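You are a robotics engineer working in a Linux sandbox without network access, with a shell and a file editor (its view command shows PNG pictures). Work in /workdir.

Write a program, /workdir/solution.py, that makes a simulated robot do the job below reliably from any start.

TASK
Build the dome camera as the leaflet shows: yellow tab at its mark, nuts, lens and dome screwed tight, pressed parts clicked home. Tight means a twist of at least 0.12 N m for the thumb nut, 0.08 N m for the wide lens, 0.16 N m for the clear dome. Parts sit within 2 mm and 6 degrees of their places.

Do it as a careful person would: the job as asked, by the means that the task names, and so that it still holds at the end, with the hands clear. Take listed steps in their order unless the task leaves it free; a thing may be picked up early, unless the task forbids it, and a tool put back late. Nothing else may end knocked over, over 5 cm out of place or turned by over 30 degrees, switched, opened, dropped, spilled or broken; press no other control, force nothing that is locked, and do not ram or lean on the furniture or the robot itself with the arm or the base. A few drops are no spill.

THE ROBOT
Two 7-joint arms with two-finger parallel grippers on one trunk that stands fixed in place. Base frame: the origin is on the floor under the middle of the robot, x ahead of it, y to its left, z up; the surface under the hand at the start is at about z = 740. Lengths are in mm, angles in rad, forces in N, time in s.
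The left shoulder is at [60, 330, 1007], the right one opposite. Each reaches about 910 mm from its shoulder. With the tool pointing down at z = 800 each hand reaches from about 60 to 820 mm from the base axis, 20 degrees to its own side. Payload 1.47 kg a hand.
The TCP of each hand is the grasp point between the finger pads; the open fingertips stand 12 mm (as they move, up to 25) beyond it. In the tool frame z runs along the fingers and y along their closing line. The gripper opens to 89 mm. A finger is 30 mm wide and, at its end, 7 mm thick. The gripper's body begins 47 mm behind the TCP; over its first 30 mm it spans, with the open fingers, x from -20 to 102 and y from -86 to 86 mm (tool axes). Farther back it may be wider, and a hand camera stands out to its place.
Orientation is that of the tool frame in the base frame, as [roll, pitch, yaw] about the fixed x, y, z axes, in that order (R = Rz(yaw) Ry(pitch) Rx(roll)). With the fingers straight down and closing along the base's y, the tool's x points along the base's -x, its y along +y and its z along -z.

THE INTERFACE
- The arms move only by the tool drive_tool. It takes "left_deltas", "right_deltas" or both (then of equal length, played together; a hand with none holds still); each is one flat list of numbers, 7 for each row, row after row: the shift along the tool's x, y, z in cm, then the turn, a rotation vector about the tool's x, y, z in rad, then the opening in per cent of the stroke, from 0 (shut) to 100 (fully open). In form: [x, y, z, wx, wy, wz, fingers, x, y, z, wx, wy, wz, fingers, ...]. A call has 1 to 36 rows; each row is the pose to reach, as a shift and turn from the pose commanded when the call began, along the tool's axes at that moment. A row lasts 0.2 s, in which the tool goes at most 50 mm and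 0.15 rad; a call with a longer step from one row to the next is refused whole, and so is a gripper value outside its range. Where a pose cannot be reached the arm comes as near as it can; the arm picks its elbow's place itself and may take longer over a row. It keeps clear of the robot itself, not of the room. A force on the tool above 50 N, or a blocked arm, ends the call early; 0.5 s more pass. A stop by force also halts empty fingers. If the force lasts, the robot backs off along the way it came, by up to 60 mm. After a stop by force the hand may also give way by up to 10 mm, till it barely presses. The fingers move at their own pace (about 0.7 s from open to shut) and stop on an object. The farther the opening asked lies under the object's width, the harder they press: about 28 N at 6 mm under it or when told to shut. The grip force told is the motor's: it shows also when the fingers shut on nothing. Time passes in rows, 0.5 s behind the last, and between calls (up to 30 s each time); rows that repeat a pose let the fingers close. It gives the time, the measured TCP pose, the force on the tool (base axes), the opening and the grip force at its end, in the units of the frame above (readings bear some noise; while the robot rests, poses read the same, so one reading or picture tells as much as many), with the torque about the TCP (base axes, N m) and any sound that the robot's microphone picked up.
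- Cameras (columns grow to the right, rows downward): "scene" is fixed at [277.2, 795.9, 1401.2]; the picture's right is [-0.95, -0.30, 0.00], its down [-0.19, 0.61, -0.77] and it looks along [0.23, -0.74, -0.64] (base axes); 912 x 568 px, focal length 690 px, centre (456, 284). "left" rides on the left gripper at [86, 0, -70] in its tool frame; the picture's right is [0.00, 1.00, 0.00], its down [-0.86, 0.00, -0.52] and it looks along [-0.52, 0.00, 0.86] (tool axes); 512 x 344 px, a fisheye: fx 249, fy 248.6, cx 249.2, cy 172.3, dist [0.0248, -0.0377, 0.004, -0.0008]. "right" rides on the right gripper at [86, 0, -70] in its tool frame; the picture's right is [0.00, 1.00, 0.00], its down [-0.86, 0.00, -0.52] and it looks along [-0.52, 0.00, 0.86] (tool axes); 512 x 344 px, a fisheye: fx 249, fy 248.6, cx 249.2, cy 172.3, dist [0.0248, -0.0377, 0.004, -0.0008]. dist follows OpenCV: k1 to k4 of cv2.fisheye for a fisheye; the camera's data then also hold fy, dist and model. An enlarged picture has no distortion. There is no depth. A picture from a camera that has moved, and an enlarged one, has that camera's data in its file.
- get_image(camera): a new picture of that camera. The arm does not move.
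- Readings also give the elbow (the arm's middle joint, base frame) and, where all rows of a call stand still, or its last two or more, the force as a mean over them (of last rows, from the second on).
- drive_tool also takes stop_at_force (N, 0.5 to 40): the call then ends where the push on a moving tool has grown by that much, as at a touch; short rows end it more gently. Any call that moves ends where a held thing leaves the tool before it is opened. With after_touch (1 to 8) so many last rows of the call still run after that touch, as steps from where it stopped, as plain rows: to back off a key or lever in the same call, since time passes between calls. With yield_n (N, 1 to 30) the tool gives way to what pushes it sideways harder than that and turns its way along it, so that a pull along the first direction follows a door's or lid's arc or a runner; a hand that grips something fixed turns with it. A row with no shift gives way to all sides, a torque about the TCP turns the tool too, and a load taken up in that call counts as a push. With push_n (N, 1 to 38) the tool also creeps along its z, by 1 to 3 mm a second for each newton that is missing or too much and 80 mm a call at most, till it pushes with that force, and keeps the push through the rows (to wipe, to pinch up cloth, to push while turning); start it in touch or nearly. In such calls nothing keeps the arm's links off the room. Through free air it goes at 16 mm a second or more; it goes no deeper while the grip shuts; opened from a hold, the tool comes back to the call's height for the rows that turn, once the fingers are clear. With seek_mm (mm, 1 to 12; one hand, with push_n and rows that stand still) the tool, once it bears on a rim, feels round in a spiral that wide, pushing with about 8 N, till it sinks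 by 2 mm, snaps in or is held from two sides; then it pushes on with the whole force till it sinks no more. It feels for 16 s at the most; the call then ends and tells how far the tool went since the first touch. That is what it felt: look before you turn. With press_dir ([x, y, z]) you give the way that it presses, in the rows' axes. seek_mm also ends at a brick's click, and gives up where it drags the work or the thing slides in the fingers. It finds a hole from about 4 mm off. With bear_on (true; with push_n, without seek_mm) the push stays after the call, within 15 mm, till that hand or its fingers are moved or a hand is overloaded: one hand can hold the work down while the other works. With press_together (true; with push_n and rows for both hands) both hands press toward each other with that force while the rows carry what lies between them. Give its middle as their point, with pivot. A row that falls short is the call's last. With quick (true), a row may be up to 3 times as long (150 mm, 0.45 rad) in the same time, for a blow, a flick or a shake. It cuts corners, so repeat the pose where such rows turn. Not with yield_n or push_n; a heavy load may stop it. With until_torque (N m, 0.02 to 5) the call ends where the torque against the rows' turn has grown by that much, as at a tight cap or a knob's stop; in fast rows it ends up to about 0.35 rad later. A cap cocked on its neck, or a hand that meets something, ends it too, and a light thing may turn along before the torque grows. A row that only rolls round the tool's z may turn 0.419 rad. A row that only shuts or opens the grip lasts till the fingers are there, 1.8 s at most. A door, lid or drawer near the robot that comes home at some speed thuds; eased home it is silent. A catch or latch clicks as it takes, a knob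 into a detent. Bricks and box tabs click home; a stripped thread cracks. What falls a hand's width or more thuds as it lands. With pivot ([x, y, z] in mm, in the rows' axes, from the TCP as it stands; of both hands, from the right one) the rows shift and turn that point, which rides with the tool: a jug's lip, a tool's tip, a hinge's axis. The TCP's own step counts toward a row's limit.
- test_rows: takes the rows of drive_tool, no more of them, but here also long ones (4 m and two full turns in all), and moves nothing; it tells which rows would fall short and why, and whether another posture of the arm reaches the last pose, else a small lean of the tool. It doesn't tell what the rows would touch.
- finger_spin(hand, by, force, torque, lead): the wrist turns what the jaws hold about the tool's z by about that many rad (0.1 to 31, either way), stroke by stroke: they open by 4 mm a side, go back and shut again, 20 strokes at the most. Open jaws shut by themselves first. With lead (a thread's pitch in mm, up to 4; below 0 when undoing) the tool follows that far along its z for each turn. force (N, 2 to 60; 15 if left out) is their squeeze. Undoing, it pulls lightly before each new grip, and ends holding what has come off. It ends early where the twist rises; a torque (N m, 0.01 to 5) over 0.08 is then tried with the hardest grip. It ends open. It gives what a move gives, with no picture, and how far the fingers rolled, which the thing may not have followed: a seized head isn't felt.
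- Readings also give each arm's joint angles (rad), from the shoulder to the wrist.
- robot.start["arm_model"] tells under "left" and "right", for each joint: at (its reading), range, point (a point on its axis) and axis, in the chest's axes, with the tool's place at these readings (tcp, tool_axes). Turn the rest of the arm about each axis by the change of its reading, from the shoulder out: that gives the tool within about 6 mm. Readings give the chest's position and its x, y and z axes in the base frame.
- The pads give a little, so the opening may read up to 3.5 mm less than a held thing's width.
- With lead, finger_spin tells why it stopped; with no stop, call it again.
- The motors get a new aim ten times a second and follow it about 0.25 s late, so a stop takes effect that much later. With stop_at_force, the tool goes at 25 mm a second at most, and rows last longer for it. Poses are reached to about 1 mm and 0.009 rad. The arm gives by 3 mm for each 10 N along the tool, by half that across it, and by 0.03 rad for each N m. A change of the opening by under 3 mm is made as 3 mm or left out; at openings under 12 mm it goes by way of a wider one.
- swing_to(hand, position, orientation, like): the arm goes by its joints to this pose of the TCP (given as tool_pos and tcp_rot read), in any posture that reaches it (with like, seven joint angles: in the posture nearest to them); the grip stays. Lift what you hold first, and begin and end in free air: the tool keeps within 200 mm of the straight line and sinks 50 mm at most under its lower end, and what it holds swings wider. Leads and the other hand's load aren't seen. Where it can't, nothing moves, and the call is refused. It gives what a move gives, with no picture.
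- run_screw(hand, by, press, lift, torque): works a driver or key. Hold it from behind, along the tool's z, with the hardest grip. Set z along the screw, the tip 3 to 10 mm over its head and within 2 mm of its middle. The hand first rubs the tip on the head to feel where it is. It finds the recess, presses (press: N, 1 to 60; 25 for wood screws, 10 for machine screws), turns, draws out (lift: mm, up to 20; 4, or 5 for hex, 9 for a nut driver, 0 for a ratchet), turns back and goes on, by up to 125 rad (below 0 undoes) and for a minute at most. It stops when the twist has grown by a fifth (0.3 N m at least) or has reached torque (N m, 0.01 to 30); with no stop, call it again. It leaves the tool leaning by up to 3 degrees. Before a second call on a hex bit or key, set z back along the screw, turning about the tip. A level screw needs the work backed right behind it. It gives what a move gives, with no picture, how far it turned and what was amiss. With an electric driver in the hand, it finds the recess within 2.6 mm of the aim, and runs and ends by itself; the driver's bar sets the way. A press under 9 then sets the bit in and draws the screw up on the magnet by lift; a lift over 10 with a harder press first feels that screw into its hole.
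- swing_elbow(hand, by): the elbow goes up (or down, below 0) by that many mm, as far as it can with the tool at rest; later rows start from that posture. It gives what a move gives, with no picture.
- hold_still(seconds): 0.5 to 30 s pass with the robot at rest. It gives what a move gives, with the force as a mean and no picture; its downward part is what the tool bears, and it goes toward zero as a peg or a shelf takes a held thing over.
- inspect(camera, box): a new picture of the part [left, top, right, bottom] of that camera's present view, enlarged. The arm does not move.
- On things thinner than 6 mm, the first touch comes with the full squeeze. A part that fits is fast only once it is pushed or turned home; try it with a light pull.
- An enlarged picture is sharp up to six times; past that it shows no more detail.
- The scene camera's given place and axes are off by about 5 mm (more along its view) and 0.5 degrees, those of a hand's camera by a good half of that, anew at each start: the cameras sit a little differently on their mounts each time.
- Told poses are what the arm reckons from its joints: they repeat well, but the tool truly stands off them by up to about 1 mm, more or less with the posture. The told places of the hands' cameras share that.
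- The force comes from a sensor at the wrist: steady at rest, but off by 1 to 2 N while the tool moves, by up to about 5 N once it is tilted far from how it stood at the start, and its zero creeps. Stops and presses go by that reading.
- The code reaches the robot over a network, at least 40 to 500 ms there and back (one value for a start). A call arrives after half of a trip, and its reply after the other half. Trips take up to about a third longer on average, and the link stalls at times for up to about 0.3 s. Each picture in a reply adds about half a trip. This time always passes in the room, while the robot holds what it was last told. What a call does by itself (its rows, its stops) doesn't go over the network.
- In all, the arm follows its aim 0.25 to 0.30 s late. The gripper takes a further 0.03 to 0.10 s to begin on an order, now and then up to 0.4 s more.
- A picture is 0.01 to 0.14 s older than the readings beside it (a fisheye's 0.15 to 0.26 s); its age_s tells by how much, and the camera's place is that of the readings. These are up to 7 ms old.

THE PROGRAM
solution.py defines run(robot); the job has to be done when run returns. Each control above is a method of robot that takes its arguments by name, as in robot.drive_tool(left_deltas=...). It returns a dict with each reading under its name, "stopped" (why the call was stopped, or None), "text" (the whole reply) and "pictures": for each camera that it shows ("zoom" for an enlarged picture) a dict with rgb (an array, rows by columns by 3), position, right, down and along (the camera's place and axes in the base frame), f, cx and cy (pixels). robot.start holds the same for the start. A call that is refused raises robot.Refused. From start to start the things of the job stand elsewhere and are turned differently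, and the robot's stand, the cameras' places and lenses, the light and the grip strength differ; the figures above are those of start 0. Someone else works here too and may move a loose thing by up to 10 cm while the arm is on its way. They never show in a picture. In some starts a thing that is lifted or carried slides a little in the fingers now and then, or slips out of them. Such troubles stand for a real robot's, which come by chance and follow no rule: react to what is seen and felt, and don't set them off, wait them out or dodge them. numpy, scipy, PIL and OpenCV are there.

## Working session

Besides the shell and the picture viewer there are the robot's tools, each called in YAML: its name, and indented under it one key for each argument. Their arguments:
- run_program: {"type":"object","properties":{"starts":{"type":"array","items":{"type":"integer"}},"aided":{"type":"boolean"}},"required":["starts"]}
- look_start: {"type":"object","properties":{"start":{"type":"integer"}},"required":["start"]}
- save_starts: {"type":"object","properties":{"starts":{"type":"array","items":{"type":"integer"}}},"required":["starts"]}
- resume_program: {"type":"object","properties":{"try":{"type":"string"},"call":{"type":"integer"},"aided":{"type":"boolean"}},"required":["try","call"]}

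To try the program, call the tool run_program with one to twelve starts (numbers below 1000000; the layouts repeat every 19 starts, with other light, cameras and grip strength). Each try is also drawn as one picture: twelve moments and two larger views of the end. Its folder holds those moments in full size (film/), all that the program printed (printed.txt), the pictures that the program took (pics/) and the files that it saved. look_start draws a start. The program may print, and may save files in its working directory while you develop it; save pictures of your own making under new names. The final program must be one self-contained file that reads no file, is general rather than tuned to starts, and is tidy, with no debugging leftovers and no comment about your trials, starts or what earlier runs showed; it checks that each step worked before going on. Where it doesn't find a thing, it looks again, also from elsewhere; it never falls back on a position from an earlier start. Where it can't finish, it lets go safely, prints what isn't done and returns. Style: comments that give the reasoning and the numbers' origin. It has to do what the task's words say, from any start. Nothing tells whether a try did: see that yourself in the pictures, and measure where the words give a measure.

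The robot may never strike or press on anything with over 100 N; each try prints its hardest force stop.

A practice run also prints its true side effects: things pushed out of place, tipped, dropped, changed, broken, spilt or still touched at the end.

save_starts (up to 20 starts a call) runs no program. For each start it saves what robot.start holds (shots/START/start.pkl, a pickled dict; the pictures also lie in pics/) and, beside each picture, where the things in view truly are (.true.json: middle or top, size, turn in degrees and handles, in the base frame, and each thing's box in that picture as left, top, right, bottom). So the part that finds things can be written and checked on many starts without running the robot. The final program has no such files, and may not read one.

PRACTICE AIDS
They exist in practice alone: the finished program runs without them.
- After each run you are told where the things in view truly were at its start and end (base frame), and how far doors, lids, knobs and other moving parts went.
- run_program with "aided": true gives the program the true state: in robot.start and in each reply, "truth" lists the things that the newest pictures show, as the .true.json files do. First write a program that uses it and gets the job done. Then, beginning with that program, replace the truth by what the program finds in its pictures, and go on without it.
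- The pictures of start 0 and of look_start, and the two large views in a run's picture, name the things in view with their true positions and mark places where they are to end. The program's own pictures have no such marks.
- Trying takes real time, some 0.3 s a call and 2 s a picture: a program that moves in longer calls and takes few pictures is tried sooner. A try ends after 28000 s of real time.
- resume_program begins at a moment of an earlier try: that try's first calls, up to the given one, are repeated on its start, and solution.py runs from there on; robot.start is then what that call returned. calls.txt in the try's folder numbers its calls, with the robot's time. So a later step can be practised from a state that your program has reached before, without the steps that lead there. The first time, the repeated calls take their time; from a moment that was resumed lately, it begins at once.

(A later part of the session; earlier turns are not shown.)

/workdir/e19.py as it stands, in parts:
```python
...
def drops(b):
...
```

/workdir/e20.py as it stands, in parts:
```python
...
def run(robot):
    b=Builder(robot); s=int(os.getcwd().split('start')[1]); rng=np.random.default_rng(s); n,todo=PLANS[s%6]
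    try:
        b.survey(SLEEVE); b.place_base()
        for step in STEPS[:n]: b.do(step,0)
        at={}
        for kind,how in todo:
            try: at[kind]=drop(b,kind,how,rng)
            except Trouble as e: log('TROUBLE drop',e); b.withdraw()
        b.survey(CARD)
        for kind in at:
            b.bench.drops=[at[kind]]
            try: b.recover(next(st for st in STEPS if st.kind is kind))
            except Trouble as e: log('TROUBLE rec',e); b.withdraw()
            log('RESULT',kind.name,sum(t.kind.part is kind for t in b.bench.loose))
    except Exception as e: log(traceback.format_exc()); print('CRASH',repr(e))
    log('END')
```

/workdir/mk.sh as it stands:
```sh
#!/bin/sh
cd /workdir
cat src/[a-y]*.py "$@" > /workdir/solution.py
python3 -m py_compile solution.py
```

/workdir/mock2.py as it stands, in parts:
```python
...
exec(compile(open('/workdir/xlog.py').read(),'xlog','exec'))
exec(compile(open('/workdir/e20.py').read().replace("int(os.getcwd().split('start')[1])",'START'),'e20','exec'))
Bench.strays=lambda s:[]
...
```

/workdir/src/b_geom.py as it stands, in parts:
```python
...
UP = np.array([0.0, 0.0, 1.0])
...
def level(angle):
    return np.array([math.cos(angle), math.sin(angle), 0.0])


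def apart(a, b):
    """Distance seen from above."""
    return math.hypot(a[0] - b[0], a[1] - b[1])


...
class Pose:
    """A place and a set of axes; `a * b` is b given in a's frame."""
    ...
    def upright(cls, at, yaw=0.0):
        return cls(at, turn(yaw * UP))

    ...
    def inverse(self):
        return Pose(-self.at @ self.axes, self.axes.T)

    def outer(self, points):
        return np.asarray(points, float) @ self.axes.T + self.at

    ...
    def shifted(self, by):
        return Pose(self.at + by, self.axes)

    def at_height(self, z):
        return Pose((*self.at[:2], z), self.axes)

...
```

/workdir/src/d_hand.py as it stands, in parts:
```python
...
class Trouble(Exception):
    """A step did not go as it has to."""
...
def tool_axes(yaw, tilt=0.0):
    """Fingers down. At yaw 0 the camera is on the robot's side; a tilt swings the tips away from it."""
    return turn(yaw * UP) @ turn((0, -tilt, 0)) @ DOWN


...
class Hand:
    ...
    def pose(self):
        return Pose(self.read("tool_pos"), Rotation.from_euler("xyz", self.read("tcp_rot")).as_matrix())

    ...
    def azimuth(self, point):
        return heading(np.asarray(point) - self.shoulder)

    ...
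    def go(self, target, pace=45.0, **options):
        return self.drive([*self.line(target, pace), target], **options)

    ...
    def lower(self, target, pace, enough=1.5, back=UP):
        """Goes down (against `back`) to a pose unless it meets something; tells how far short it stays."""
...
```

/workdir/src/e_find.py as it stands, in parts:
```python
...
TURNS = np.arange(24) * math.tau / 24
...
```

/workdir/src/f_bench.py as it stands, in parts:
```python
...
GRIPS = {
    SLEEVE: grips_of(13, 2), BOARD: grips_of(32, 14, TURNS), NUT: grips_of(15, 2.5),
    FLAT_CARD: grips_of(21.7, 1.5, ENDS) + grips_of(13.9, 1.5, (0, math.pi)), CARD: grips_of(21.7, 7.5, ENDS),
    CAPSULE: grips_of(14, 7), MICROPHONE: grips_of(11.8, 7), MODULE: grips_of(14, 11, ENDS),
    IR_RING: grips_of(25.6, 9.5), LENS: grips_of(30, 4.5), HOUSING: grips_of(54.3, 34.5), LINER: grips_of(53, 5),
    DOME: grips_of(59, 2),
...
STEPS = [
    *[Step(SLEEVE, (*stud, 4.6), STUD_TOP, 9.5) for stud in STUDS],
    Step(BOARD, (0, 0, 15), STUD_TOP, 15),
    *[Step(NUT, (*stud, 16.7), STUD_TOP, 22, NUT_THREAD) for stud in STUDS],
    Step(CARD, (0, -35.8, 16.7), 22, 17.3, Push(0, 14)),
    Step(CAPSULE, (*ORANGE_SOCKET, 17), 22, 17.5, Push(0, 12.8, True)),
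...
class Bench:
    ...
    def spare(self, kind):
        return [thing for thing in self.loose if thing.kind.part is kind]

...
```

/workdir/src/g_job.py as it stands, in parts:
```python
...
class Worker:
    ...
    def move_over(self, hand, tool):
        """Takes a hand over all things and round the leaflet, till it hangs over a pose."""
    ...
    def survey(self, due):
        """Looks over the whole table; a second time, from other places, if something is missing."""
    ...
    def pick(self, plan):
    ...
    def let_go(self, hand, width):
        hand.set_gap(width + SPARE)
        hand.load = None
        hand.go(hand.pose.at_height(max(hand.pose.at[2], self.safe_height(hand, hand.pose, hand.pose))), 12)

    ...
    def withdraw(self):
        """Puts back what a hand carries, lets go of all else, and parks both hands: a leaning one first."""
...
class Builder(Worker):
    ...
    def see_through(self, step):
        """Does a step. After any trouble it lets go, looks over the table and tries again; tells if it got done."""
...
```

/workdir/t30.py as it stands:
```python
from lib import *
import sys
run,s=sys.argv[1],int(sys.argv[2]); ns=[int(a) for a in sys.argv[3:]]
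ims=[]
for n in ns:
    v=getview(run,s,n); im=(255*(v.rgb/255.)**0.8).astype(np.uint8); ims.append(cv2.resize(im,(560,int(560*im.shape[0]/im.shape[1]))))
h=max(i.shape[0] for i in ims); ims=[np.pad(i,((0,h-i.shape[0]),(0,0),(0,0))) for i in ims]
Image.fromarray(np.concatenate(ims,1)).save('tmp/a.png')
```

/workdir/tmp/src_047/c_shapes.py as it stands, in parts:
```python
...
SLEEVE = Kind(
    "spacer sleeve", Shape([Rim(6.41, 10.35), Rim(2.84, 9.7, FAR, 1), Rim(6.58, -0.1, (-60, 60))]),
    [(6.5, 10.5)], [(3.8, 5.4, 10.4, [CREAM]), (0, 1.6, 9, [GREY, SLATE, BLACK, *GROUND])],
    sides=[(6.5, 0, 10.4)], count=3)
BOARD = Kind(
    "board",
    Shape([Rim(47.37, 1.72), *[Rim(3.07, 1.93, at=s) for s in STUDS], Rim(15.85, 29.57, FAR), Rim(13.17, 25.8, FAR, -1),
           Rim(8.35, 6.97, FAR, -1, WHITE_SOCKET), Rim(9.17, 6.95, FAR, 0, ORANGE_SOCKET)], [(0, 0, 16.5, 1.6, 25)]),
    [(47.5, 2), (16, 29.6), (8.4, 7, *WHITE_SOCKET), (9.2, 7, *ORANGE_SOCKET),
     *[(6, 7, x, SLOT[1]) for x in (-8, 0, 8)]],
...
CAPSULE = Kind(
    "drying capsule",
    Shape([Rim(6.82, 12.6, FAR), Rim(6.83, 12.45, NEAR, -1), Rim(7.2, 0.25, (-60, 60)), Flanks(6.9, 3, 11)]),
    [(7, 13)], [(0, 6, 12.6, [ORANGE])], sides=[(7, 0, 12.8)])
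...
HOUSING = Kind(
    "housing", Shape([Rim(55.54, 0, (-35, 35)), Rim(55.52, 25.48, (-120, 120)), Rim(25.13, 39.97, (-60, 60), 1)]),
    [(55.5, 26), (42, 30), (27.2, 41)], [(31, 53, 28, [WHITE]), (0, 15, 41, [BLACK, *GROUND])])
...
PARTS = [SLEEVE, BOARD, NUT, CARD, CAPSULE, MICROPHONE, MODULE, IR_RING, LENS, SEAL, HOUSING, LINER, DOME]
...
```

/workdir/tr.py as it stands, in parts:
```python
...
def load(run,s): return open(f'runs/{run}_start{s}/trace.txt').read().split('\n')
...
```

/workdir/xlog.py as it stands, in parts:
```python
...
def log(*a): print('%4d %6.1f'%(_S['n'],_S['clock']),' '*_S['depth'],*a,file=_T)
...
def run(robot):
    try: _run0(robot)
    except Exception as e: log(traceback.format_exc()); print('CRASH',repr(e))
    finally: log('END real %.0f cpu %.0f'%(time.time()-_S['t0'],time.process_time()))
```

```bash
cd /workdir && cat > e21.py <<'EOF'
def drop(b,kind,r,a,z,tilt,rng,yaw=None):
    bench=b.bench; thing=min(bench.spare(kind),key=lambda t:apart(t.pose.at,bench.work.at)); kind=thing.kind
    at=bench.work.outer(r*level(a)); z+=bench.work.at[2]
    goals=[Pose.upright((*at[:2],z+30),y) for y in (TURNS if yaw is None else [bench.work.yaw+yaw])]
    plan=bench.plan(thing,goals,b.hands,[g for g in GRIPS[kind] if g.held.lean<0.1] or GRIPS[kind]); hand=plan.hand
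    b.pick(plan); w=hand.load.width
    if tilt:
        yaw=hand.azimuth(at)+math.pi; b.move_over(hand,Pose(at,tool_axes(yaw)))
        axes=tool_axes(yaw,tilt); tool=Pose(np.array([*at[:2],z])-25*axes[:,2],axes); hand.go(tool.shifted(50*UP)); hand.lower(tool,5)
    else:
        tool=plan.goal.at_height(z)*hand.load.held.inverse(); b.move_over(hand,tool); hand.lower(tool,5)
    b.let_go(hand,w); log('DROP',kind.name,at)
    return at
S_={k:next(s for s in STEPS if s.kind is k) for k in PARTS}
# steps first, (kind, r, angle, z, tilt, yaw), known drop place, steps after
PLANS=[
 (STEPS[:2],(SLEEVE,41.5,0.45,12,0),False,STEPS[2:4]),
 (STEPS[:2],(SLEEVE,30,2.7,42,-1.1),True,STEPS[2:3]),
 (STEPS[:3],(BOARD,9,1,27,0,None,0.6),True,STEPS[3:4]),
 (STEPS[:3],(BOARD,28,4.7,27,0,None,-0.4),True,STEPS[3:4]),
 (STEPS[:4],(HOUSING,14,1,24,0),True,[S_[HOUSING]]),
 (STEPS[:4],(CAPSULE,33,-0.15,24,0),False,[S_[CAPSULE]]),
]
def run(robot):
    b=Builder(robot); s=int(os.getcwd().split('start')[1]); rng=np.random.default_rng(s); first,d,known,after=PLANS[s%6]
    try:
        for step in first: log('RESULT',step.kind.name,b.see_through(step))
        for _ in range(3):
            try: at=drop(b,*d[:5],rng,*d[6:]); break
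            except Trouble as e: log('TROUBLE drop',e); b.withdraw(); b.survey(d[0])
        if known: b.bench.drops[d[0]].append(at+(*rng.uniform(-10,10,2),0))
        do0=b.do; n=[0]
        def do(step,clicks):
            n[0]+=1
            if n[0]==1 and known: raise Trouble('forced')
            if n[0]>5: raise RuntimeError('enough')
            do0(step,clicks)
        b.do=do
        for step in after: log('RESULT',step.kind.name,b.see_through(step))
        b.withdraw()
    except Exception as e: log(traceback.format_exc()); print('CRASH',repr(e))
    log('END real %.0f cpu %.0f'%(time.time()-_S['t0'],time.process_time()))
EOF
sed -i "s#/workdir/e20.py#/workdir/e21.py#" mock2.py && timeout 500 python3 mock2.py 20 21 22 23 24 25 2>&1 | cut -c1-220; ./mk.sh xlog.py e21.py
```

```text
board: forced
20 t 396 calls 142 pics 61 cpu 26 wr 0 Lslee:2 Lslee:6 Rslee:6 Lboar:0 Lboar:0
   reach []
board: forced
21 t 386 calls 142 pics 61 cpu 28 wr 0 Lslee:2 Rslee:6 Lslee:7 Lboar:0 Rboar:0
   reach []
housing: forced
22 t 472 calls 182 pics 68 cpu 17 wr 0 Lslee:2 Rslee:6 Rslee:8 Lboar:0 Rhous:0 Lhous:0
   reach []
CRASH KeyError(23)
23 t 83 calls 31 pics 18 cpu 0 wr 0 
   reach []
CRASH KeyError(24)
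24 t 83 calls 31 pics 18 cpu 0 wr 0 
   reach []
CRASH KeyError(25)
25 t 83 calls 31 pics 18 cpu 0 wr 0 
   reach []
```

run_program:
  starts: [0,1,2,3,4,5]
  aided: true

```text
start 0: the program ran to its end; ended at 592 s after 271 calls; force stops 0; side effects: none; picture: runs/048_start0/film.png
truly, at the start (base frame, mm): camera base middle [524.0, 42.0, 752.0], turned 129.0 degrees; spacer sleeve middle [506.0, 176.0, 745.0], turned 43.0 degrees; spacer sleeve middle [659.0, 41.0, 745.0], turned -25.0 degrees; spacer sleeve middle [386.0, 10.0, 745.0], turned 13.0 degrees; round board middle [598.0, 287.0, 763.0], turned -118.0 degrees; drying capsule middle [526.0, 372.0, 755.0], turned -29.0 degrees; light seal middle [414.0, -163.0, 753.0], turned 93.0 degrees; dome liner middle [622.0, -170.0, 760.0], turned 62.0 degrees; thumb nut middle [561.0, 207.0, 754.0], turned -130.0 degrees; thumb nut middle [485.0, 292.0, 754.0], turned -104.0 degrees; thumb nut middle [512.0, 319.0, 754.0], turned 47.0 degrees; microphone middle [512.0, 436.0, 755.0], turned 136.0 degrees; radio card middle [477.0, 399.0, 751.0], turned 153.0 degrees; night module middle [720.0, 67.0, 750.0], turned -51.0 degrees; infrared ring middle [511.0, -159.0, 755.0], turned 153.0 degrees; wide lens middle [408.0, -251.0, 754.0], turned -1.0 degrees
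truly, at the end (base frame, mm): camera base middle [525.0, 42.0, 752.0], turned 129.0 degrees; spacer sleeve middle [524.0, 80.0, 749.0], turned 48.0 degrees; spacer sleeve middle [562.0, 33.0, 749.0], turned -27.0 degrees; spacer sleeve middle [495.0, 18.0, 749.0], turned 14.0 degrees; round board middle [525.0, 42.0, 770.0], turned 129.0 degrees; drying capsule middle [526.0, 372.0, 755.0], turned -29.0 degrees; light seal middle [414.0, -163.0, 753.0], turned 93.0 degrees; dome liner middle [622.0, -170.0, 760.0], turned 62.0 degrees; thumb nut middle [561.0, 207.0, 754.0], turned -130.0 degrees; thumb nut middle [485.0, 292.0, 754.0], turned -104.0 degrees; thumb nut middle [512.0, 319.0, 754.0], turned 47.0 degrees; microphone middle [512.0, 436.0, 755.0], turned 136.0 degrees; radio card middle [477.0, 399.0, 751.0], turned 153.0 degrees; night module middle [720.0, 67.0, 750.0], turned -51.0 degrees; infrared ring middle [511.0, -159.0, 755.0], turned 153.0 degrees; wide lens middle [408.0, -251.0, 754.0], turned -1.0 degrees
spacer sleeve: no spacer sleeve is to be seen

start 1: the program ran to its end; ended at 1576 s after 646 calls; force stops 0; side effects: none; picture: runs/048_start1/film.png
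truly, at the start (base frame, mm): camera base middle [586.0, -43.0, 752.0], turned -1.0 degrees; spacer sleeve middle [709.0, 426.0, 745.0], turned 154.0 degrees; spacer sleeve middle [670.0, -84.0, 745.0], turned -105.0 degrees; spacer sleeve middle [580.0, 199.0, 753.0], turned 70.0 degrees; round board middle [667.0, 303.0, 763.0], turned 63.0 degrees; drying capsule middle [715.0, -36.0, 747.0], turned -45.0 degrees; light seal middle [411.0, -247.0, 745.0], turned -98.0 degrees; dome liner middle [449.0, -50.0, 752.0], turned 105.0 degrees; thumb nut middle [623.0, 153.0, 754.0], turned -1.0 degrees; thumb nut middle [548.0, 185.0, 754.0], turned -90.0 degrees; thumb nut middle [651.0, 202.0, 754.0], turned -73.0 degrees; microphone middle [488.0, 428.0, 747.0], turned 12.0 degrees; radio card middle [462.0, 33.0, 743.0], turned 54.0 degrees; night module middle [718.0, 152.0, 758.0], turned 25.0 degrees; infrared ring middle [597.0, -200.0, 755.0], turned -120.0 degrees; wide lens middle [492.0, -225.0, 754.0], turned 106.0 degrees
truly, at the end (base frame, mm): camera base middle [586.0, -43.0, 752.0], turned 0.0 degrees; spacer sleeve middle [586.0, -4.0, 749.0], turned 113.0 degrees; spacer sleeve middle [547.0, -59.0, 750.0], turned 52.0 degrees; spacer sleeve middle [556.0, -67.0, 749.0], turned 31.0 degrees; round board middle [667.0, 303.0, 763.0], turned 63.0 degrees; drying capsule middle [715.0, -36.0, 747.0], turned -45.0 degrees; light seal middle [411.0, -247.0, 745.0], turned -98.0 degrees; dome liner middle [449.0, -50.0, 752.0], turned 105.0 degrees; thumb nut middle [623.0, 153.0, 754.0], turned -1.0 degrees; thumb nut middle [548.0, 185.0, 754.0], turned -90.0 degrees; thumb nut middle [651.0, 202.0, 754.0], turned -73.0 degrees; microphone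 middle [488.0, 428.0, 747.0], turned 12.0 degrees; radio card middle [462.0, 33.0, 743.0], turned 54.0 degrees; night module middle [718.0, 152.0, 758.0], turned 25.0 degrees; infrared ring middle [597.0, -200.0, 755.0], turned -120.0 degrees; wide lens middle [492.0, -225.0, 754.0], turned 106.0 degrees
spacer sleeve: forced
spacer sleeve: the fingers do not get round the part
spacer sleeve: no spacer sleeve is to be seen
spacer sleeve: the fingers do not get round the part
spacer sleeve: no spacer sleeve is to be seen
spacer sleeve: the fingers do not get round the part
spacer sleeve: no spacer sleeve is to be seen
spacer sleeve: the fingers do not get round the part
spacer sleeve: no spacer sleeve is to be seen
spacer sleeve: the fingers do not get round the part
CRASH RuntimeError('enough')

start 2: the program ran to its end; ended at 926 s after 357 calls; force stops 0; side effects: none; picture: runs/048_start2/film.png
truly, at the start (base frame, mm): camera base middle [517.0, 21.0, 752.0], turned -90.0 degrees; spacer sleeve middle [598.0, 31.0, 745.0], turned 163.0 degrees; spacer sleeve middle [480.0, 163.0, 753.0], turned 140.0 degrees; spacer sleeve middle [530.0, 402.0, 753.0], turned -23.0 degrees; round board middle [503.0, 309.0, 763.0], turned -103.0 degrees; drying capsule middle [384.0, 261.0, 755.0], turned -103.0 degrees; light seal middle [247.0, -44.0, 745.0], turned 104.0 degrees; dome liner middle [359.0, -284.0, 760.0], turned -72.0 degrees; thumb nut middle [418.0, 38.0, 746.0], turned 147.0 degrees; thumb nut middle [507.0, 215.0, 754.0], turned -176.0 degrees; thumb nut middle [417.0, 294.0, 754.0], turned -90.0 degrees; microphone middle [282.0, 406.0, 747.0], turned 66.0 degrees; radio card middle [371.0, 14.0, 743.0], turned -148.0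 degrees; night module middle [396.0, 86.0, 750.0], turned -44.0 degrees; infrared ring middle [299.0, 42.0, 747.0], turned 23.0 degrees; wide lens middle [256.0, -210.0, 746.0], turned -28.0 degrees
truly, at the end (base frame, mm): camera base middle [516.0, 21.0, 752.0], turned -91.0 degrees; spacer sleeve middle [493.0, 51.0, 749.0], turned 156.0 degrees; spacer sleeve middle [492.0, -8.0, 749.0], turned 97.0 degrees; spacer sleeve middle [554.0, 20.0, 749.0], turned -81.0 degrees; round board middle [516.0, 20.0, 770.0], turned -91.0 degrees; drying capsule middle [384.0, 261.0, 755.0], turned -103.0 degrees; light seal middle [247.0, -44.0, 745.0], turned 104.0 degrees; dome liner middle [359.0, -284.0, 760.0], turned -72.0 degrees; thumb nut middle [418.0, 38.0, 746.0], turned 147.0 degrees; thumb nut middle [507.0, 215.0, 754.0], turned -176.0 degrees; thumb nut middle [417.0, 294.0, 754.0], turned -90.0 degrees; microphone middle [282.0, 406.0, 747.0], turned 66.0 degrees; radio card middle [371.0, 14.0, 743.0], turned -148.0 degrees; night module middle [396.0, 86.0, 750.0], turned -44.0 degrees; infrared ring middle [299.0, 42.0, 747.0], turned 23.0 degrees; wide lens middle [256.0, -210.0, 746.0], turned -28.0 degrees
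spacer sleeve: the spacer sleeve is not where it was
board: forced
board: the board is turned another way than it seemed

start 3: the program ran to its end; ended at 681 s after 288 calls; force stops 0; side effects: none; picture: runs/048_start3/film.png
truly, at the start (base frame, mm): camera base middle [577.0, -60.0, 752.0], turned 17.0 degrees; spacer sleeve middle [413.0, 79.0, 745.0], turned -15.0 degrees; spacer sleeve middle [461.0, 87.0, 753.0], turned 44.0 degrees; spacer sleeve middle [624.0, 291.0, 753.0], turned -169.0 degrees; round board middle [662.0, 199.0, 763.0], turned 34.0 degrees; drying capsule middle [525.0, 367.0, 747.0], turned -18.0 degrees; light seal middle [430.0, -76.0, 745.0], turned 42.0 degrees; dome liner middle [565.0, -399.0, 760.0], turned 57.0 degrees; thumb nut middle [668.0, 97.0, 754.0], turned 121.0 degrees; thumb nut middle [546.0, 149.0, 754.0], turned 171.0 degrees; thumb nut middle [561.0, 183.0, 754.0], turned 149.0 degrees; microphone middle [412.0, -19.0, 747.0], turned 100.0 degrees; radio card middle [413.0, 232.0, 743.0], turned -135.0 degrees; night module middle [563.0, 239.0, 758.0], turned -178.0 degrees; infrared ring middle [412.0, -242.0, 747.0], turned 108.0 degrees; wide lens middle [415.0, -349.0, 746.0], turned -121.0 degrees
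truly, at the end (base frame, mm): camera base middle [577.0, -60.0, 752.0], turned 17.0 degrees; spacer sleeve middle [555.0, -92.0, 749.0], turned -49.0 degrees; spacer sleeve middle [613.0, -74.0, 749.0], turned -164.0 degrees; spacer sleeve middle [565.0, -24.0, 749.0], turned 168.0 degrees; round board middle [577.0, -61.0, 770.0], turned 17.0 degrees; drying capsule middle [525.0, 367.0, 747.0], turned -18.0 degrees; light seal middle [430.0, -76.0, 745.0], turned 42.0 degrees; dome liner middle [565.0, -399.0, 760.0], turned 57.0 degrees; thumb nut middle [668.0, 97.0, 754.0], turned 121.0 degrees; thumb nut middle [546.0, 149.0, 754.0], turned 171.0 degrees; thumb nut middle [561.0, 183.0, 754.0], turned 149.0 degrees; microphone middle [412.0, -19.0, 747.0], turned 100.0 degrees; radio card middle [413.0, 232.0, 743.0], turned -135.0 degrees; night module middle [563.0, 239.0, 758.0], turned -178.0 degrees; infrared ring middle [412.0, -242.0, 747.0], turned 108.0 degrees; wide lens middle [415.0, -349.0, 746.0], turned -121.0 degrees
board: forced
board: the board is turned another way than it seemed

start 4: the program ran to its end; ended at 710 s after 332 calls; force stops 0; side effects: none; picture: runs/048_start4/film.png
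truly, at the start (base frame, mm): camera base middle [632.0, -99.0, 752.0], turned -98.0 degrees; spacer sleeve middle [413.0, 284.0, 745.0], turned -43.0 degrees; spacer sleeve middle [490.0, 185.0, 753.0], turned -118.0 degrees; spacer sleeve middle [704.0, -9.0, 745.0], turned -177.0 degrees; round board middle [692.0, 223.0, 763.0], turned -129.0 degrees; drying capsule middle [551.0, 147.0, 755.0], turned 77.0 degrees; light seal middle [545.0, -224.0, 753.0], turned -143.0 degrees; dome liner middle [510.0, -120.0, 752.0], turned -29.0 degrees; thumb nut middle [490.0, -40.0, 746.0], turned -111.0 degrees; thumb nut middle [627.0, 122.0, 754.0], turned 70.0 degrees; thumb nut middle [595.0, 193.0, 754.0], turned 0.0 degrees; microphone middle [602.0, -5.0, 747.0], turned 2.0 degrees; radio card middle [766.0, -164.0, 743.0], turned -75.0 degrees; night module middle [499.0, 248.0, 758.0], turned -97.0 degrees; infrared ring middle [467.0, -244.0, 755.0], turned -88.0 degrees; wide lens middle [477.0, -353.0, 754.0], turned -59.0 degrees
truly, at the end (base frame, mm): camera base middle [581.0, -70.0, 752.0], turned -90.0 degrees; spacer sleeve middle [619.0, -70.0, 749.0], turned -66.0 degrees; spacer sleeve middle [557.0, -40.0, 749.0], turned -157.0 degrees; spacer sleeve middle [557.0, -100.0, 749.0], turned -176.0 degrees; round board middle [580.0, -69.0, 770.0], turned -90.0 degrees; drying capsule middle [551.0, 147.0, 755.0], turned 77.0 degrees; light seal middle [545.0, -224.0, 753.0], turned -143.0 degrees; dome liner middle [513.0, -121.0, 752.0], turned -30.0 degrees; thumb nut middle [490.0, -40.0, 746.0], turned -111.0 degrees; thumb nut middle [627.0, 122.0, 754.0], turned 70.0 degrees; thumb nut middle [595.0, 193.0, 754.0], turned 0.0 degrees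; microphone middle [602.0, -5.0, 747.0], turned 2.0 degrees; night module middle [499.0, 248.0, 758.0], turned -97.0 degrees; infrared ring middle [467.0, -244.0, 755.0], turned -88.0 degrees; wide lens middle [477.0, -353.0, 754.0], turned -59.0 degrees; camera shell middle [581.0, -70.0, 765.0], turned -18.0 degrees
housing: forced

start 5: the program ran to its end; ended at 846 s after 406 calls; force stops 0; side effects: none; picture: runs/048_start5/film.png
truly, at the start (base frame, mm): camera base middle [433.0, -72.0, 752.0], turned -170.0 degrees; spacer sleeve middle [576.0, -89.0, 745.0], turned -100.0 degrees; spacer sleeve middle [261.0, 314.0, 745.0], turned -31.0 degrees; spacer sleeve middle [251.0, 156.0, 745.0], turned 109.0 degrees; round board middle [490.0, 256.0, 763.0], turned -177.0 degrees; drying capsule middle [257.0, 274.0, 747.0], turned 20.0 degrees; light seal middle [567.0, -133.0, 745.0], turned -170.0 degrees; dome liner middle [315.0, -146.0, 752.0], turned -160.0 degrees; thumb nut middle [550.0, 3.0, 746.0], turned 125.0 degrees; thumb nut middle [424.0, 153.0, 754.0], turned -64.0 degrees; thumb nut middle [503.0, 176.0, 754.0], turned -162.0 degrees; microphone middle [420.0, 370.0, 747.0], turned 85.0 degrees; radio card middle [533.0, -47.0, 743.0], turned 125.0 degrees; night module middle [498.0, 95.0, 758.0], turned -54.0 degrees; infrared ring middle [359.0, -253.0, 755.0], turned 7.0 degrees; wide lens middle [240.0, -345.0, 746.0], turned 143.0 degrees
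truly, at the end (base frame, mm): camera base middle [450.0, -40.0, 752.0], turned -165.0 degrees; spacer sleeve middle [460.0, -76.0, 749.0], turned -98.0 degrees; spacer sleeve middle [415.0, -25.0, 749.0], turned 60.0 degrees; spacer sleeve middle [472.0, -9.0, 749.0], turned 111.0 degrees; round board middle [450.0, -40.0, 770.0], turned -166.0 degrees; drying capsule middle [423.0, -64.0, 764.0], turned -16.0 degrees; light seal middle [567.0, -133.0, 745.0], turned -170.0 degrees; dome liner middle [315.0, -146.0, 752.0], turned -160.0 degrees; thumb nut middle [550.0, 3.0, 746.0], turned 125.0 degrees; thumb nut middle [424.0, 153.0, 754.0], turned -64.0 degrees; thumb nut middle [503.0, 176.0, 754.0], turned -162.0 degrees; microphone middle [420.0, 370.0, 747.0], turned 85.0 degrees; radio card middle [533.0, -47.0, 743.0], turned 125.0 degrees; night module middle [498.0, 95.0, 758.0], turned -54.0 degrees; infrared ring middle [359.0, -253.0, 755.0], turned 7.0 degrees; wide lens middle [240.0, -345.0, 746.0], turned 143.0 degrees
drying capsule: no drying capsule is to be seen
```

```bash
cd /workdir && grep -h "HUNT" runs/048_start*/trace.txt | cut -c1-230; grep -n "HUNT\|GRASP\|TROUBLE" runs/048_start1/trace.txt | cut -c1-200 | sed -n 4,30p
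```

```text
 218  452.4    HUNT spacer sleeve  [209, 211, 216, 218] levels [740, 745, 746, 751, 756] at [486.64  60.04 750.39] axis [0. 0. 1.] lean 0 sup 0.77 true-fit [-0.64  0.96 -1.39] tilt 0 cpu 40
 235  518.6    HUNT spacer sleeve  [229, 231, 233, 235] levels [740] at [450.26 100.3  745.25] axis [0. 0. 1.] lean 0 sup 0.80 true-fit [-0.26  0.7  -0.25] tilt 0 cpu 5
 185  378.6    HUNT spacer sleeve  [176, 178, 180, 185] levels [740] at [812.6   57.28 748.15] axis [0.62 0.02 0.79] lean 38 sup 0.26 true-fit [-226.6   -62.28    0.85] tilt 0 cpu 2
 201  410.3    HUNT spacer sleeve  [189, 194, 196, 201] levels [740, 743] at [574.46   7.37 746.66] axis [ 0.13 -0.99  0.03] lean 88 sup 0.35 true-fit [ 11.54 -12.37   2.34] tilt 0 cpu 15
 216  453.1    HUNT spacer sleeve  [207, 209, 214, 216] levels [740, 743, 744, 749, 754] at [545.49 -58.05 750.11] axis [ 0.94 -0.31  0.11] lean 84 sup 0.50 true-fit [ 0.51  1.05 -0.11] tilt 90 cpu 41
 288  642.2    HUNT spacer sleeve  [279, 281, 283, 288] levels [740] at [803.98  58.28 744.38] axis [ 0.9  -0.06  0.44] lean 64 sup 0.19 true-fit [-217.98  -63.28    4.62] tilt 0 cpu 2
 304  673.3    HUNT spacer sleeve  [295, 297, 302, 304] levels [740, 743] at [564.71  -2.64 751.61] axis [-0.41  0.76  0.5 ] lean 60 sup 0.32 true-fit [21.29 -2.36 -2.61] tilt 0 cpu 12
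 319  711.3    HUNT spacer sleeve  [310, 312, 317, 319] levels [740, 743, 744, 749, 754] at [545.4  -57.83 750.47] axis [ 0.96 -0.25  0.13] lean 83 sup 0.54 true-fit [ 0.6   0.83 -0.47] tilt 90 cpu 41
 395  911.8    HUNT spacer sleeve  [386, 388, 390, 395] levels [740] at [812.15  56.46 748.19] axis [0.63 0.08 0.77] lean 40 sup 0.28 true-fit [-226.15  -60.46    0.81] tilt 0 cpu 3
 411  943.6    HUNT spacer sleeve  [399, 404, 406, 411] levels [740, 743] at [564.47  -2.44 751.45] axis [-0.4   0.78  0.49] lean 61 sup 0.33 true-fit [21.53 -1.56 -2.45] tilt 0 cpu 14
 426  984.8    HUNT spacer sleeve  [417, 419, 424, 426] levels [740, 743, 744, 749, 754] at [544.53 -56.38 748.46] axis [0. 0. 1.] lean 0 sup 0.46 true-fit [ 1.47 -0.62  1.54] tilt 90 cpu 48
 501 1182.1    HUNT spacer sleeve  [492, 494, 499, 501] levels [740] at [811.12  55.89 748.29] axis [0.81 0.26 0.53] lean 58 sup 0.20 true-fit [-225.12  -59.89    0.71] tilt 0 cpu 2
 518 1215.0    HUNT spacer sleeve  [506, 511, 513, 518] levels [740, 743] at [564.48  -2.93 751.52] axis [-0.38  0.79  0.48] lean 61 sup 0.35 true-fit [21.52 -1.07 -2.52] tilt 0 cpu 14
 533 1257.1    HUNT spacer sleeve  [524, 526, 531, 533] levels [740, 743, 744, 749, 754] at [546.42 -58.92 749.9 ] axis [-0.77  0.63  0.02] lean 89 sup 0.51 true-fit [ 0.58 -0.08  0.1 ] tilt 90 cpu 48
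 601 1446.2    HUNT spacer sleeve  [595, 597, 599, 601] levels [740] at [811.17  21.73 748.19] axis [ 0.88 -0.06  0.46] lean 62 sup 0.21 true-fit [-224.17  -25.73    0.81] tilt 0 cpu 2
 620 1481.0    HUNT spacer sleeve  [608, 613, 615, 620] levels [740, 743] at [564.29  -2.39 751.58] axis [-0.39  0.78  0.49] lean 61 sup 0.33 true-fit [22.71 -1.61 -2.58] tilt 0 cpu 15
 635 1523.3    HUNT spacer sleeve  [626, 628, 633, 635] levels [740, 743, 744, 749, 754] at [545.82 -59.92 750.01] axis [-0.71  0.71  0.03] lean 88 sup 0.45 true-fit [ 1.18  0.92 -0.01] tilt 90 cpu 45
 153  370.0    HUNT spacer sleeve  [143, 145, 151, 153] levels [740] at [546.   116.35 745.25] axis [0. 0. 1.] lean 0 sup 0.80 true-fit [ 0.   -0.35 -0.25] tilt 0 cpu 3
 163  399.1    HUNT spacer sleeve  [157, 159, 161, 163] levels [748] at [479.89 164.08 753.25] axis [0. 0. 1.] lean 0 sup 0.71 true-fit [ 0.11 -1.08 -0.25] tilt 0 cpu 4
 309  765.4    HUNT board  [303, 305, 307, 309] levels [743, 755, 760, 765] at [522.51  15.93 779.57] axis [0. 0. 1.] lean 0 sup 0.71 true-fit [ 0.49 -0.93  0.43] tilt 0 cpu 23
 333  847.3    HUNT board  [327, 329, 331, 333] levels [748] at [ 430.44 -159.66  762.8 ] axis [0. 0. 1.] lean 0 sup 0.78 true-fit [-0.44 -0.34  0.2 ] tilt 0 cpu 4
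 240  527.6    HUNT board  [231, 233, 238, 240] levels [740, 743, 755, 760, 765] at [ 593.56 -110.31  770.33] axis [ 0.1  -0.33  0.94] lean 20 sup 0.73 true-fit [0.44 0.31 0.67] tilt 20 cpu 25
 258  599.7    HUNT board  [252, 254, 256, 258] levels [740] at [ 439.66 -150.56  754.8 ] axis [0. 0. 1.] lean 0 sup 0.67 true-fit [-0.66  0.56  0.2 ] tilt 0 cpu 5
 271  573.9    HUNT housing  [259, 264, 266, 271] levels [740, 757, 744, 749, 754] at [585.8  -76.27 769.6 ] axis [ 0.14 -0.13  0.98] lean 11 sup 0.84 None cpu 23
 293  641.8    HUNT housing  [286, 288, 290, 293] levels [740] at [439.65 -78.88 760.5 ] axis [0. 0. 1.] lean 0 sup 0.84 None cpu 5
 358  720.6    HUNT drying capsule  [351, 353, 355, 358] levels [740, 757, 757, 762, 767] at [417.8  -46.31 763.49] axis [0. 0. 1.] lean 0 sup 0.69 true-fit [0.2  0.31 0.51] tilt 0 cpu 45
 375  788.7    HUNT drying capsule  [369, 371, 373, 375] levels [740] at [359.78 -79.28 746.5 ] axis [0. 0. 1.] lean 0 sup 0.78 true-fit [0.22 0.28 0.5 ] tilt 0 cpu 4
227: 185  378.6    HUNT spacer sleeve  [176, 178, 180, 185] levels [740] at [812.6   57.28 748.15] axis [0.62 0.02 0.79] lean 38 sup 0.26 true-fit [-226.6   -62.28    0.85] tilt 0 cpu 2
241: 201  410.3    HUNT spacer sleeve  [189, 194, 196, 201] levels [740, 743] at [574.46   7.37 746.66] axis [ 0.13 -0.99  0.03] lean 88 sup 0.35 true-fit [ 11.54 -12.37   2.34] tilt 0 cpu 15
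254: 216  453.1    HUNT spacer sleeve  [207, 209, 214, 216] levels [740, 743, 744, 749, 754] at [545.49 -58.05 750.11] axis [ 0.94 -0.31  0.11] lean 84 sup 0.50 true-fit [ 0.51  1.05 -0.11] tilt 90 cp
258: 217  485.6    GRASP Plan(125.1 right spacer sleeve[541. -56. 750.] y-0.32 held[-5.83 -0.   20.92] lean1.46 -> (array([494.96, -88.65, 746.46]), -0.26)) [540.53 -56.42 749.53] y-18.2
265: 220  491.0      TROUBLE close_on the fingers do not get round the part
277: 228  505.4    TROUBLE find_fitted the spacer sleeve is not in its place
278: 228  505.4   TROUBLE do no spacer sleeve is to be seen
341: 288  642.2    HUNT spacer sleeve  [279, 281, 283, 288] levels [740] at [803.98  58.28 744.38] axis [ 0.9  -0.06  0.44] lean 64 sup 0.19 true-fit [-217.98  -63.28    4.62] tilt 0 cpu 2
355: 304  673.3    HUNT spacer sleeve  [295, 297, 302, 304] levels [740, 743] at [564.71  -2.64 751.61] axis [-0.41  0.76  0.5 ] lean 60 sup 0.32 true-fit [21.29 -2.36 -2.61] tilt 0 cpu 12
368: 319  711.3    HUNT spacer sleeve  [310, 312, 317, 319] levels [740, 743, 744, 749, 754] at [545.4  -57.83 750.47] axis [ 0.96 -0.25  0.13] lean 83 sup 0.54 true-fit [ 0.6   0.83 -0.47] tilt 90 cp
373: 321  749.5    GRASP Plan(118.3 right spacer sleeve[540. -57. 750.] y-0.25 held[-15.48   2.59  21.05] lean1.45 -> (array([494.97, -88.65, 746.45]), -0.26)) [540.35 -56.53 749.81] y-14.4
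380: 324  754.8      TROUBLE close_on the fingers do not get round the part
395: 335  774.7    TROUBLE find_fitted the spacer sleeve is not in its place
396: 335  774.7   TROUBLE do no spacer sleeve is to be seen
459: 395  911.8    HUNT spacer sleeve  [386, 388, 390, 395] levels [740] at [812.15  56.46 748.19] axis [0.63 0.08 0.77] lean 40 sup 0.28 true-fit [-226.15  -60.46    0.81] tilt 0 cpu 3
473: 411  943.6    HUNT spacer sleeve  [399, 404, 406, 411] levels [740, 743] at [564.47  -2.44 751.45] axis [-0.4   0.78  0.49] lean 61 sup 0.33 true-fit [21.53 -1.56 -2.45] tilt 0 cpu 14
486: 426  984.8    HUNT spacer sleeve  [417, 419, 424, 426] levels [740, 743, 744, 749, 754] at [544.53 -56.38 748.46] axis [0. 0. 1.] lean 0 sup 0.46 true-fit [ 1.47 -0.62  1.54] tilt 90 cpu 48
491: 428 1023.5    GRASP Plan(62.8 left spacer sleeve[545. -56. 743.] y-0.63 held[11.    0.   32.34] lean0.00 -> (array([ 510., -100.,  740.]), -0.79)) [544.53 -56.38 743.21] y-35.9
498: 431 1028.5      TROUBLE close_on the fingers do not get round the part
510: 439 1041.9    TROUBLE find_fitted the spacer sleeve is not in its place
511: 439 1041.9   TROUBLE do no spacer sleeve is to be seen
576: 501 1182.1    HUNT spacer sleeve  [492, 494, 499, 501] levels [740] at [811.12  55.89 748.29] axis [0.81 0.26 0.53] lean 58 sup 0.20 true-fit [-225.12  -59.89    0.71] tilt 0 cpu 2
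591: 518 1215.0    HUNT spacer sleeve  [506, 511, 513, 518] levels [740, 743] at [564.48  -2.93 751.52] axis [-0.38  0.79  0.48] lean 61 sup 0.35 true-fit [21.52 -1.07 -2.52] tilt 0 cpu 14
604: 533 1257.1    HUNT spacer sleeve  [524, 526, 531, 533] levels [740, 743, 744, 749, 754] at [546.42 -58.92 749.9 ] axis [-0.77  0.63  0.02] lean 89 sup 0.51 true-fit [ 0.58 -0.08  0.1 ] tilt 90 cp
609: 535 1296.2    GRASP Plan(120.2 left spacer sleeve[550. -62. 750.] y2.46 held[-5.8  -0.   20.44] lean1.55 -> (array([ 513.71, -103.71,  746.5 ]), 2.36)) [550.49 -62.24 749.8 ] y140.8
616: 538 1301.5      TROUBLE close_on the fingers do not get round the part
628: 546 1315.1    TROUBLE find_fitted the spacer sleeve is not in its place
```

```bash
cd /workdir && sed -n 254,266p runs/048_start1/trace.txt | cut -c1-220; sed -n 604,617p runs/048_start1/trace.txt | cut -c1-220; python3 t30.py 048 1 207 209 214 216 >/dev/null
```

```text
 216  453.1    HUNT spacer sleeve  [207, 209, 214, 216] levels [740, 743, 744, 749, 754] at [545.49 -58.05 750.11] axis [ 0.94 -0.31  0.11] lean 84 sup 0.50 true-fit [ 0.51  1.05 -0.11] tilt 90 cpu 41
 216  453.1   = examine spacer sleeve[541. -56. 750.]
 216  453.1   STAND_UP spacer sleeve[541. -56. 750.]
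 217  485.6    . R 6 [534.4 -54.6 827. ] y-0.32 l0.00 w-2.16 s0.14 g20.7/0 [-0.1  0.1 -0.2]   
 217  485.6    GRASP Plan(125.1 right spacer sleeve[541. -56. 750.] y-0.32 held[-5.83 -0.   20.92] lean1.46 -> (array([494.96, -88.65, 746.46]), -0.26)) [540.53 -56.42 749.53] y-18.2
 217  485.6     CLOSE_ON right [534.99 -54.59 770.45] y161.8 13.000
 218  486.6      . R 2 [535.8 -54.5 826.8] y-0.31 l0.01 w-2.17 s0.13 g20.7/0 [ 0.   0.4 -0.1]   
 218  486.6      LOWER [534.99 -54.59 770.45] y161.8 5
 219  489.9       . R 13 [534.5 -54.8 776.1] y-0.32 l0.00 w-2.13 s0.17 g20.7/0 [0.  0.1 0.1] stop_=4 STOP row 13: force 
 220  491.0       . R 3 [534.6 -54.3 776.1] y-0.32 l0.00 w-2.13 s0.17 g20.7/0 [0.1 0.1 0.4] stop_=6 STOP row 3: force 
 220  491.0      = lower 5.653
 220  491.0      TROUBLE close_on the fingers do not get round the part
 220  491.0   WITHDRAW
 533 1257.1    HUNT spacer sleeve  [524, 526, 531, 533] levels [740, 743, 744, 749, 754] at [546.42 -58.92 749.9 ] axis [-0.77  0.63  0.02] lean 89 sup 0.51 true-fit [ 0.58 -0.08  0.1 ] tilt 90 cpu 48
 533 1257.1   = examine spacer sleeve[550. -62. 750.]
 533 1257.1   STAND_UP spacer sleeve[550. -62. 750.]
 534 1290.7    . R 15 [ 379.9 -380.2  980.2] y-1.86 l0.00 w-1.45 s-0.01 g88.3/0 [-0.2  0.3 -0.1]   
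 535 1296.2    . L 21 [554.5 -66.3 826.4] y2.46 l0.01 w0.17 s0.17 g20.5/0 [-0.1 -0.2  0.1]   
 535 1296.2    GRASP Plan(120.2 left spacer sleeve[550. -62. 750.] y2.46 held[-5.8  -0.   20.44] lean1.55 -> (array([ 513.71, -103.71,  746.5 ]), 2.36)) [550.49 -62.24 749.8 ] y140.8
 535 1296.2     CLOSE_ON left [554.99 -65.91 770.24] y-39.2 13.000
 536 1297.2      . L 2 [555.2 -65.7 826.8] y2.45 l0.01 w0.15 s0.16 g20.5/0 [-0.2 -0.2  0.1]   
 536 1297.2      LOWER [554.99 -65.91 770.24] y-39.2 5
 537 1300.3       . L 13 [554.5 -66.5 776. ] y2.46 l0.00 w0.17 s0.18 g20.5/0 [-0.2  0.1  0.9] stop_=4 STOP row 13: force 
 538 1301.5       . L 3 [554.6 -66.9 776.1] y2.46 l0.00 w0.17 s0.18 g20.5/0 [-0.5  0.4  1. ] stop_=6 STOP row 3: force 
 538 1301.5      = lower 5.861
 538 1301.5      TROUBLE close_on the fingers do not get round the part
 538 1301.5   WITHDRAW
```

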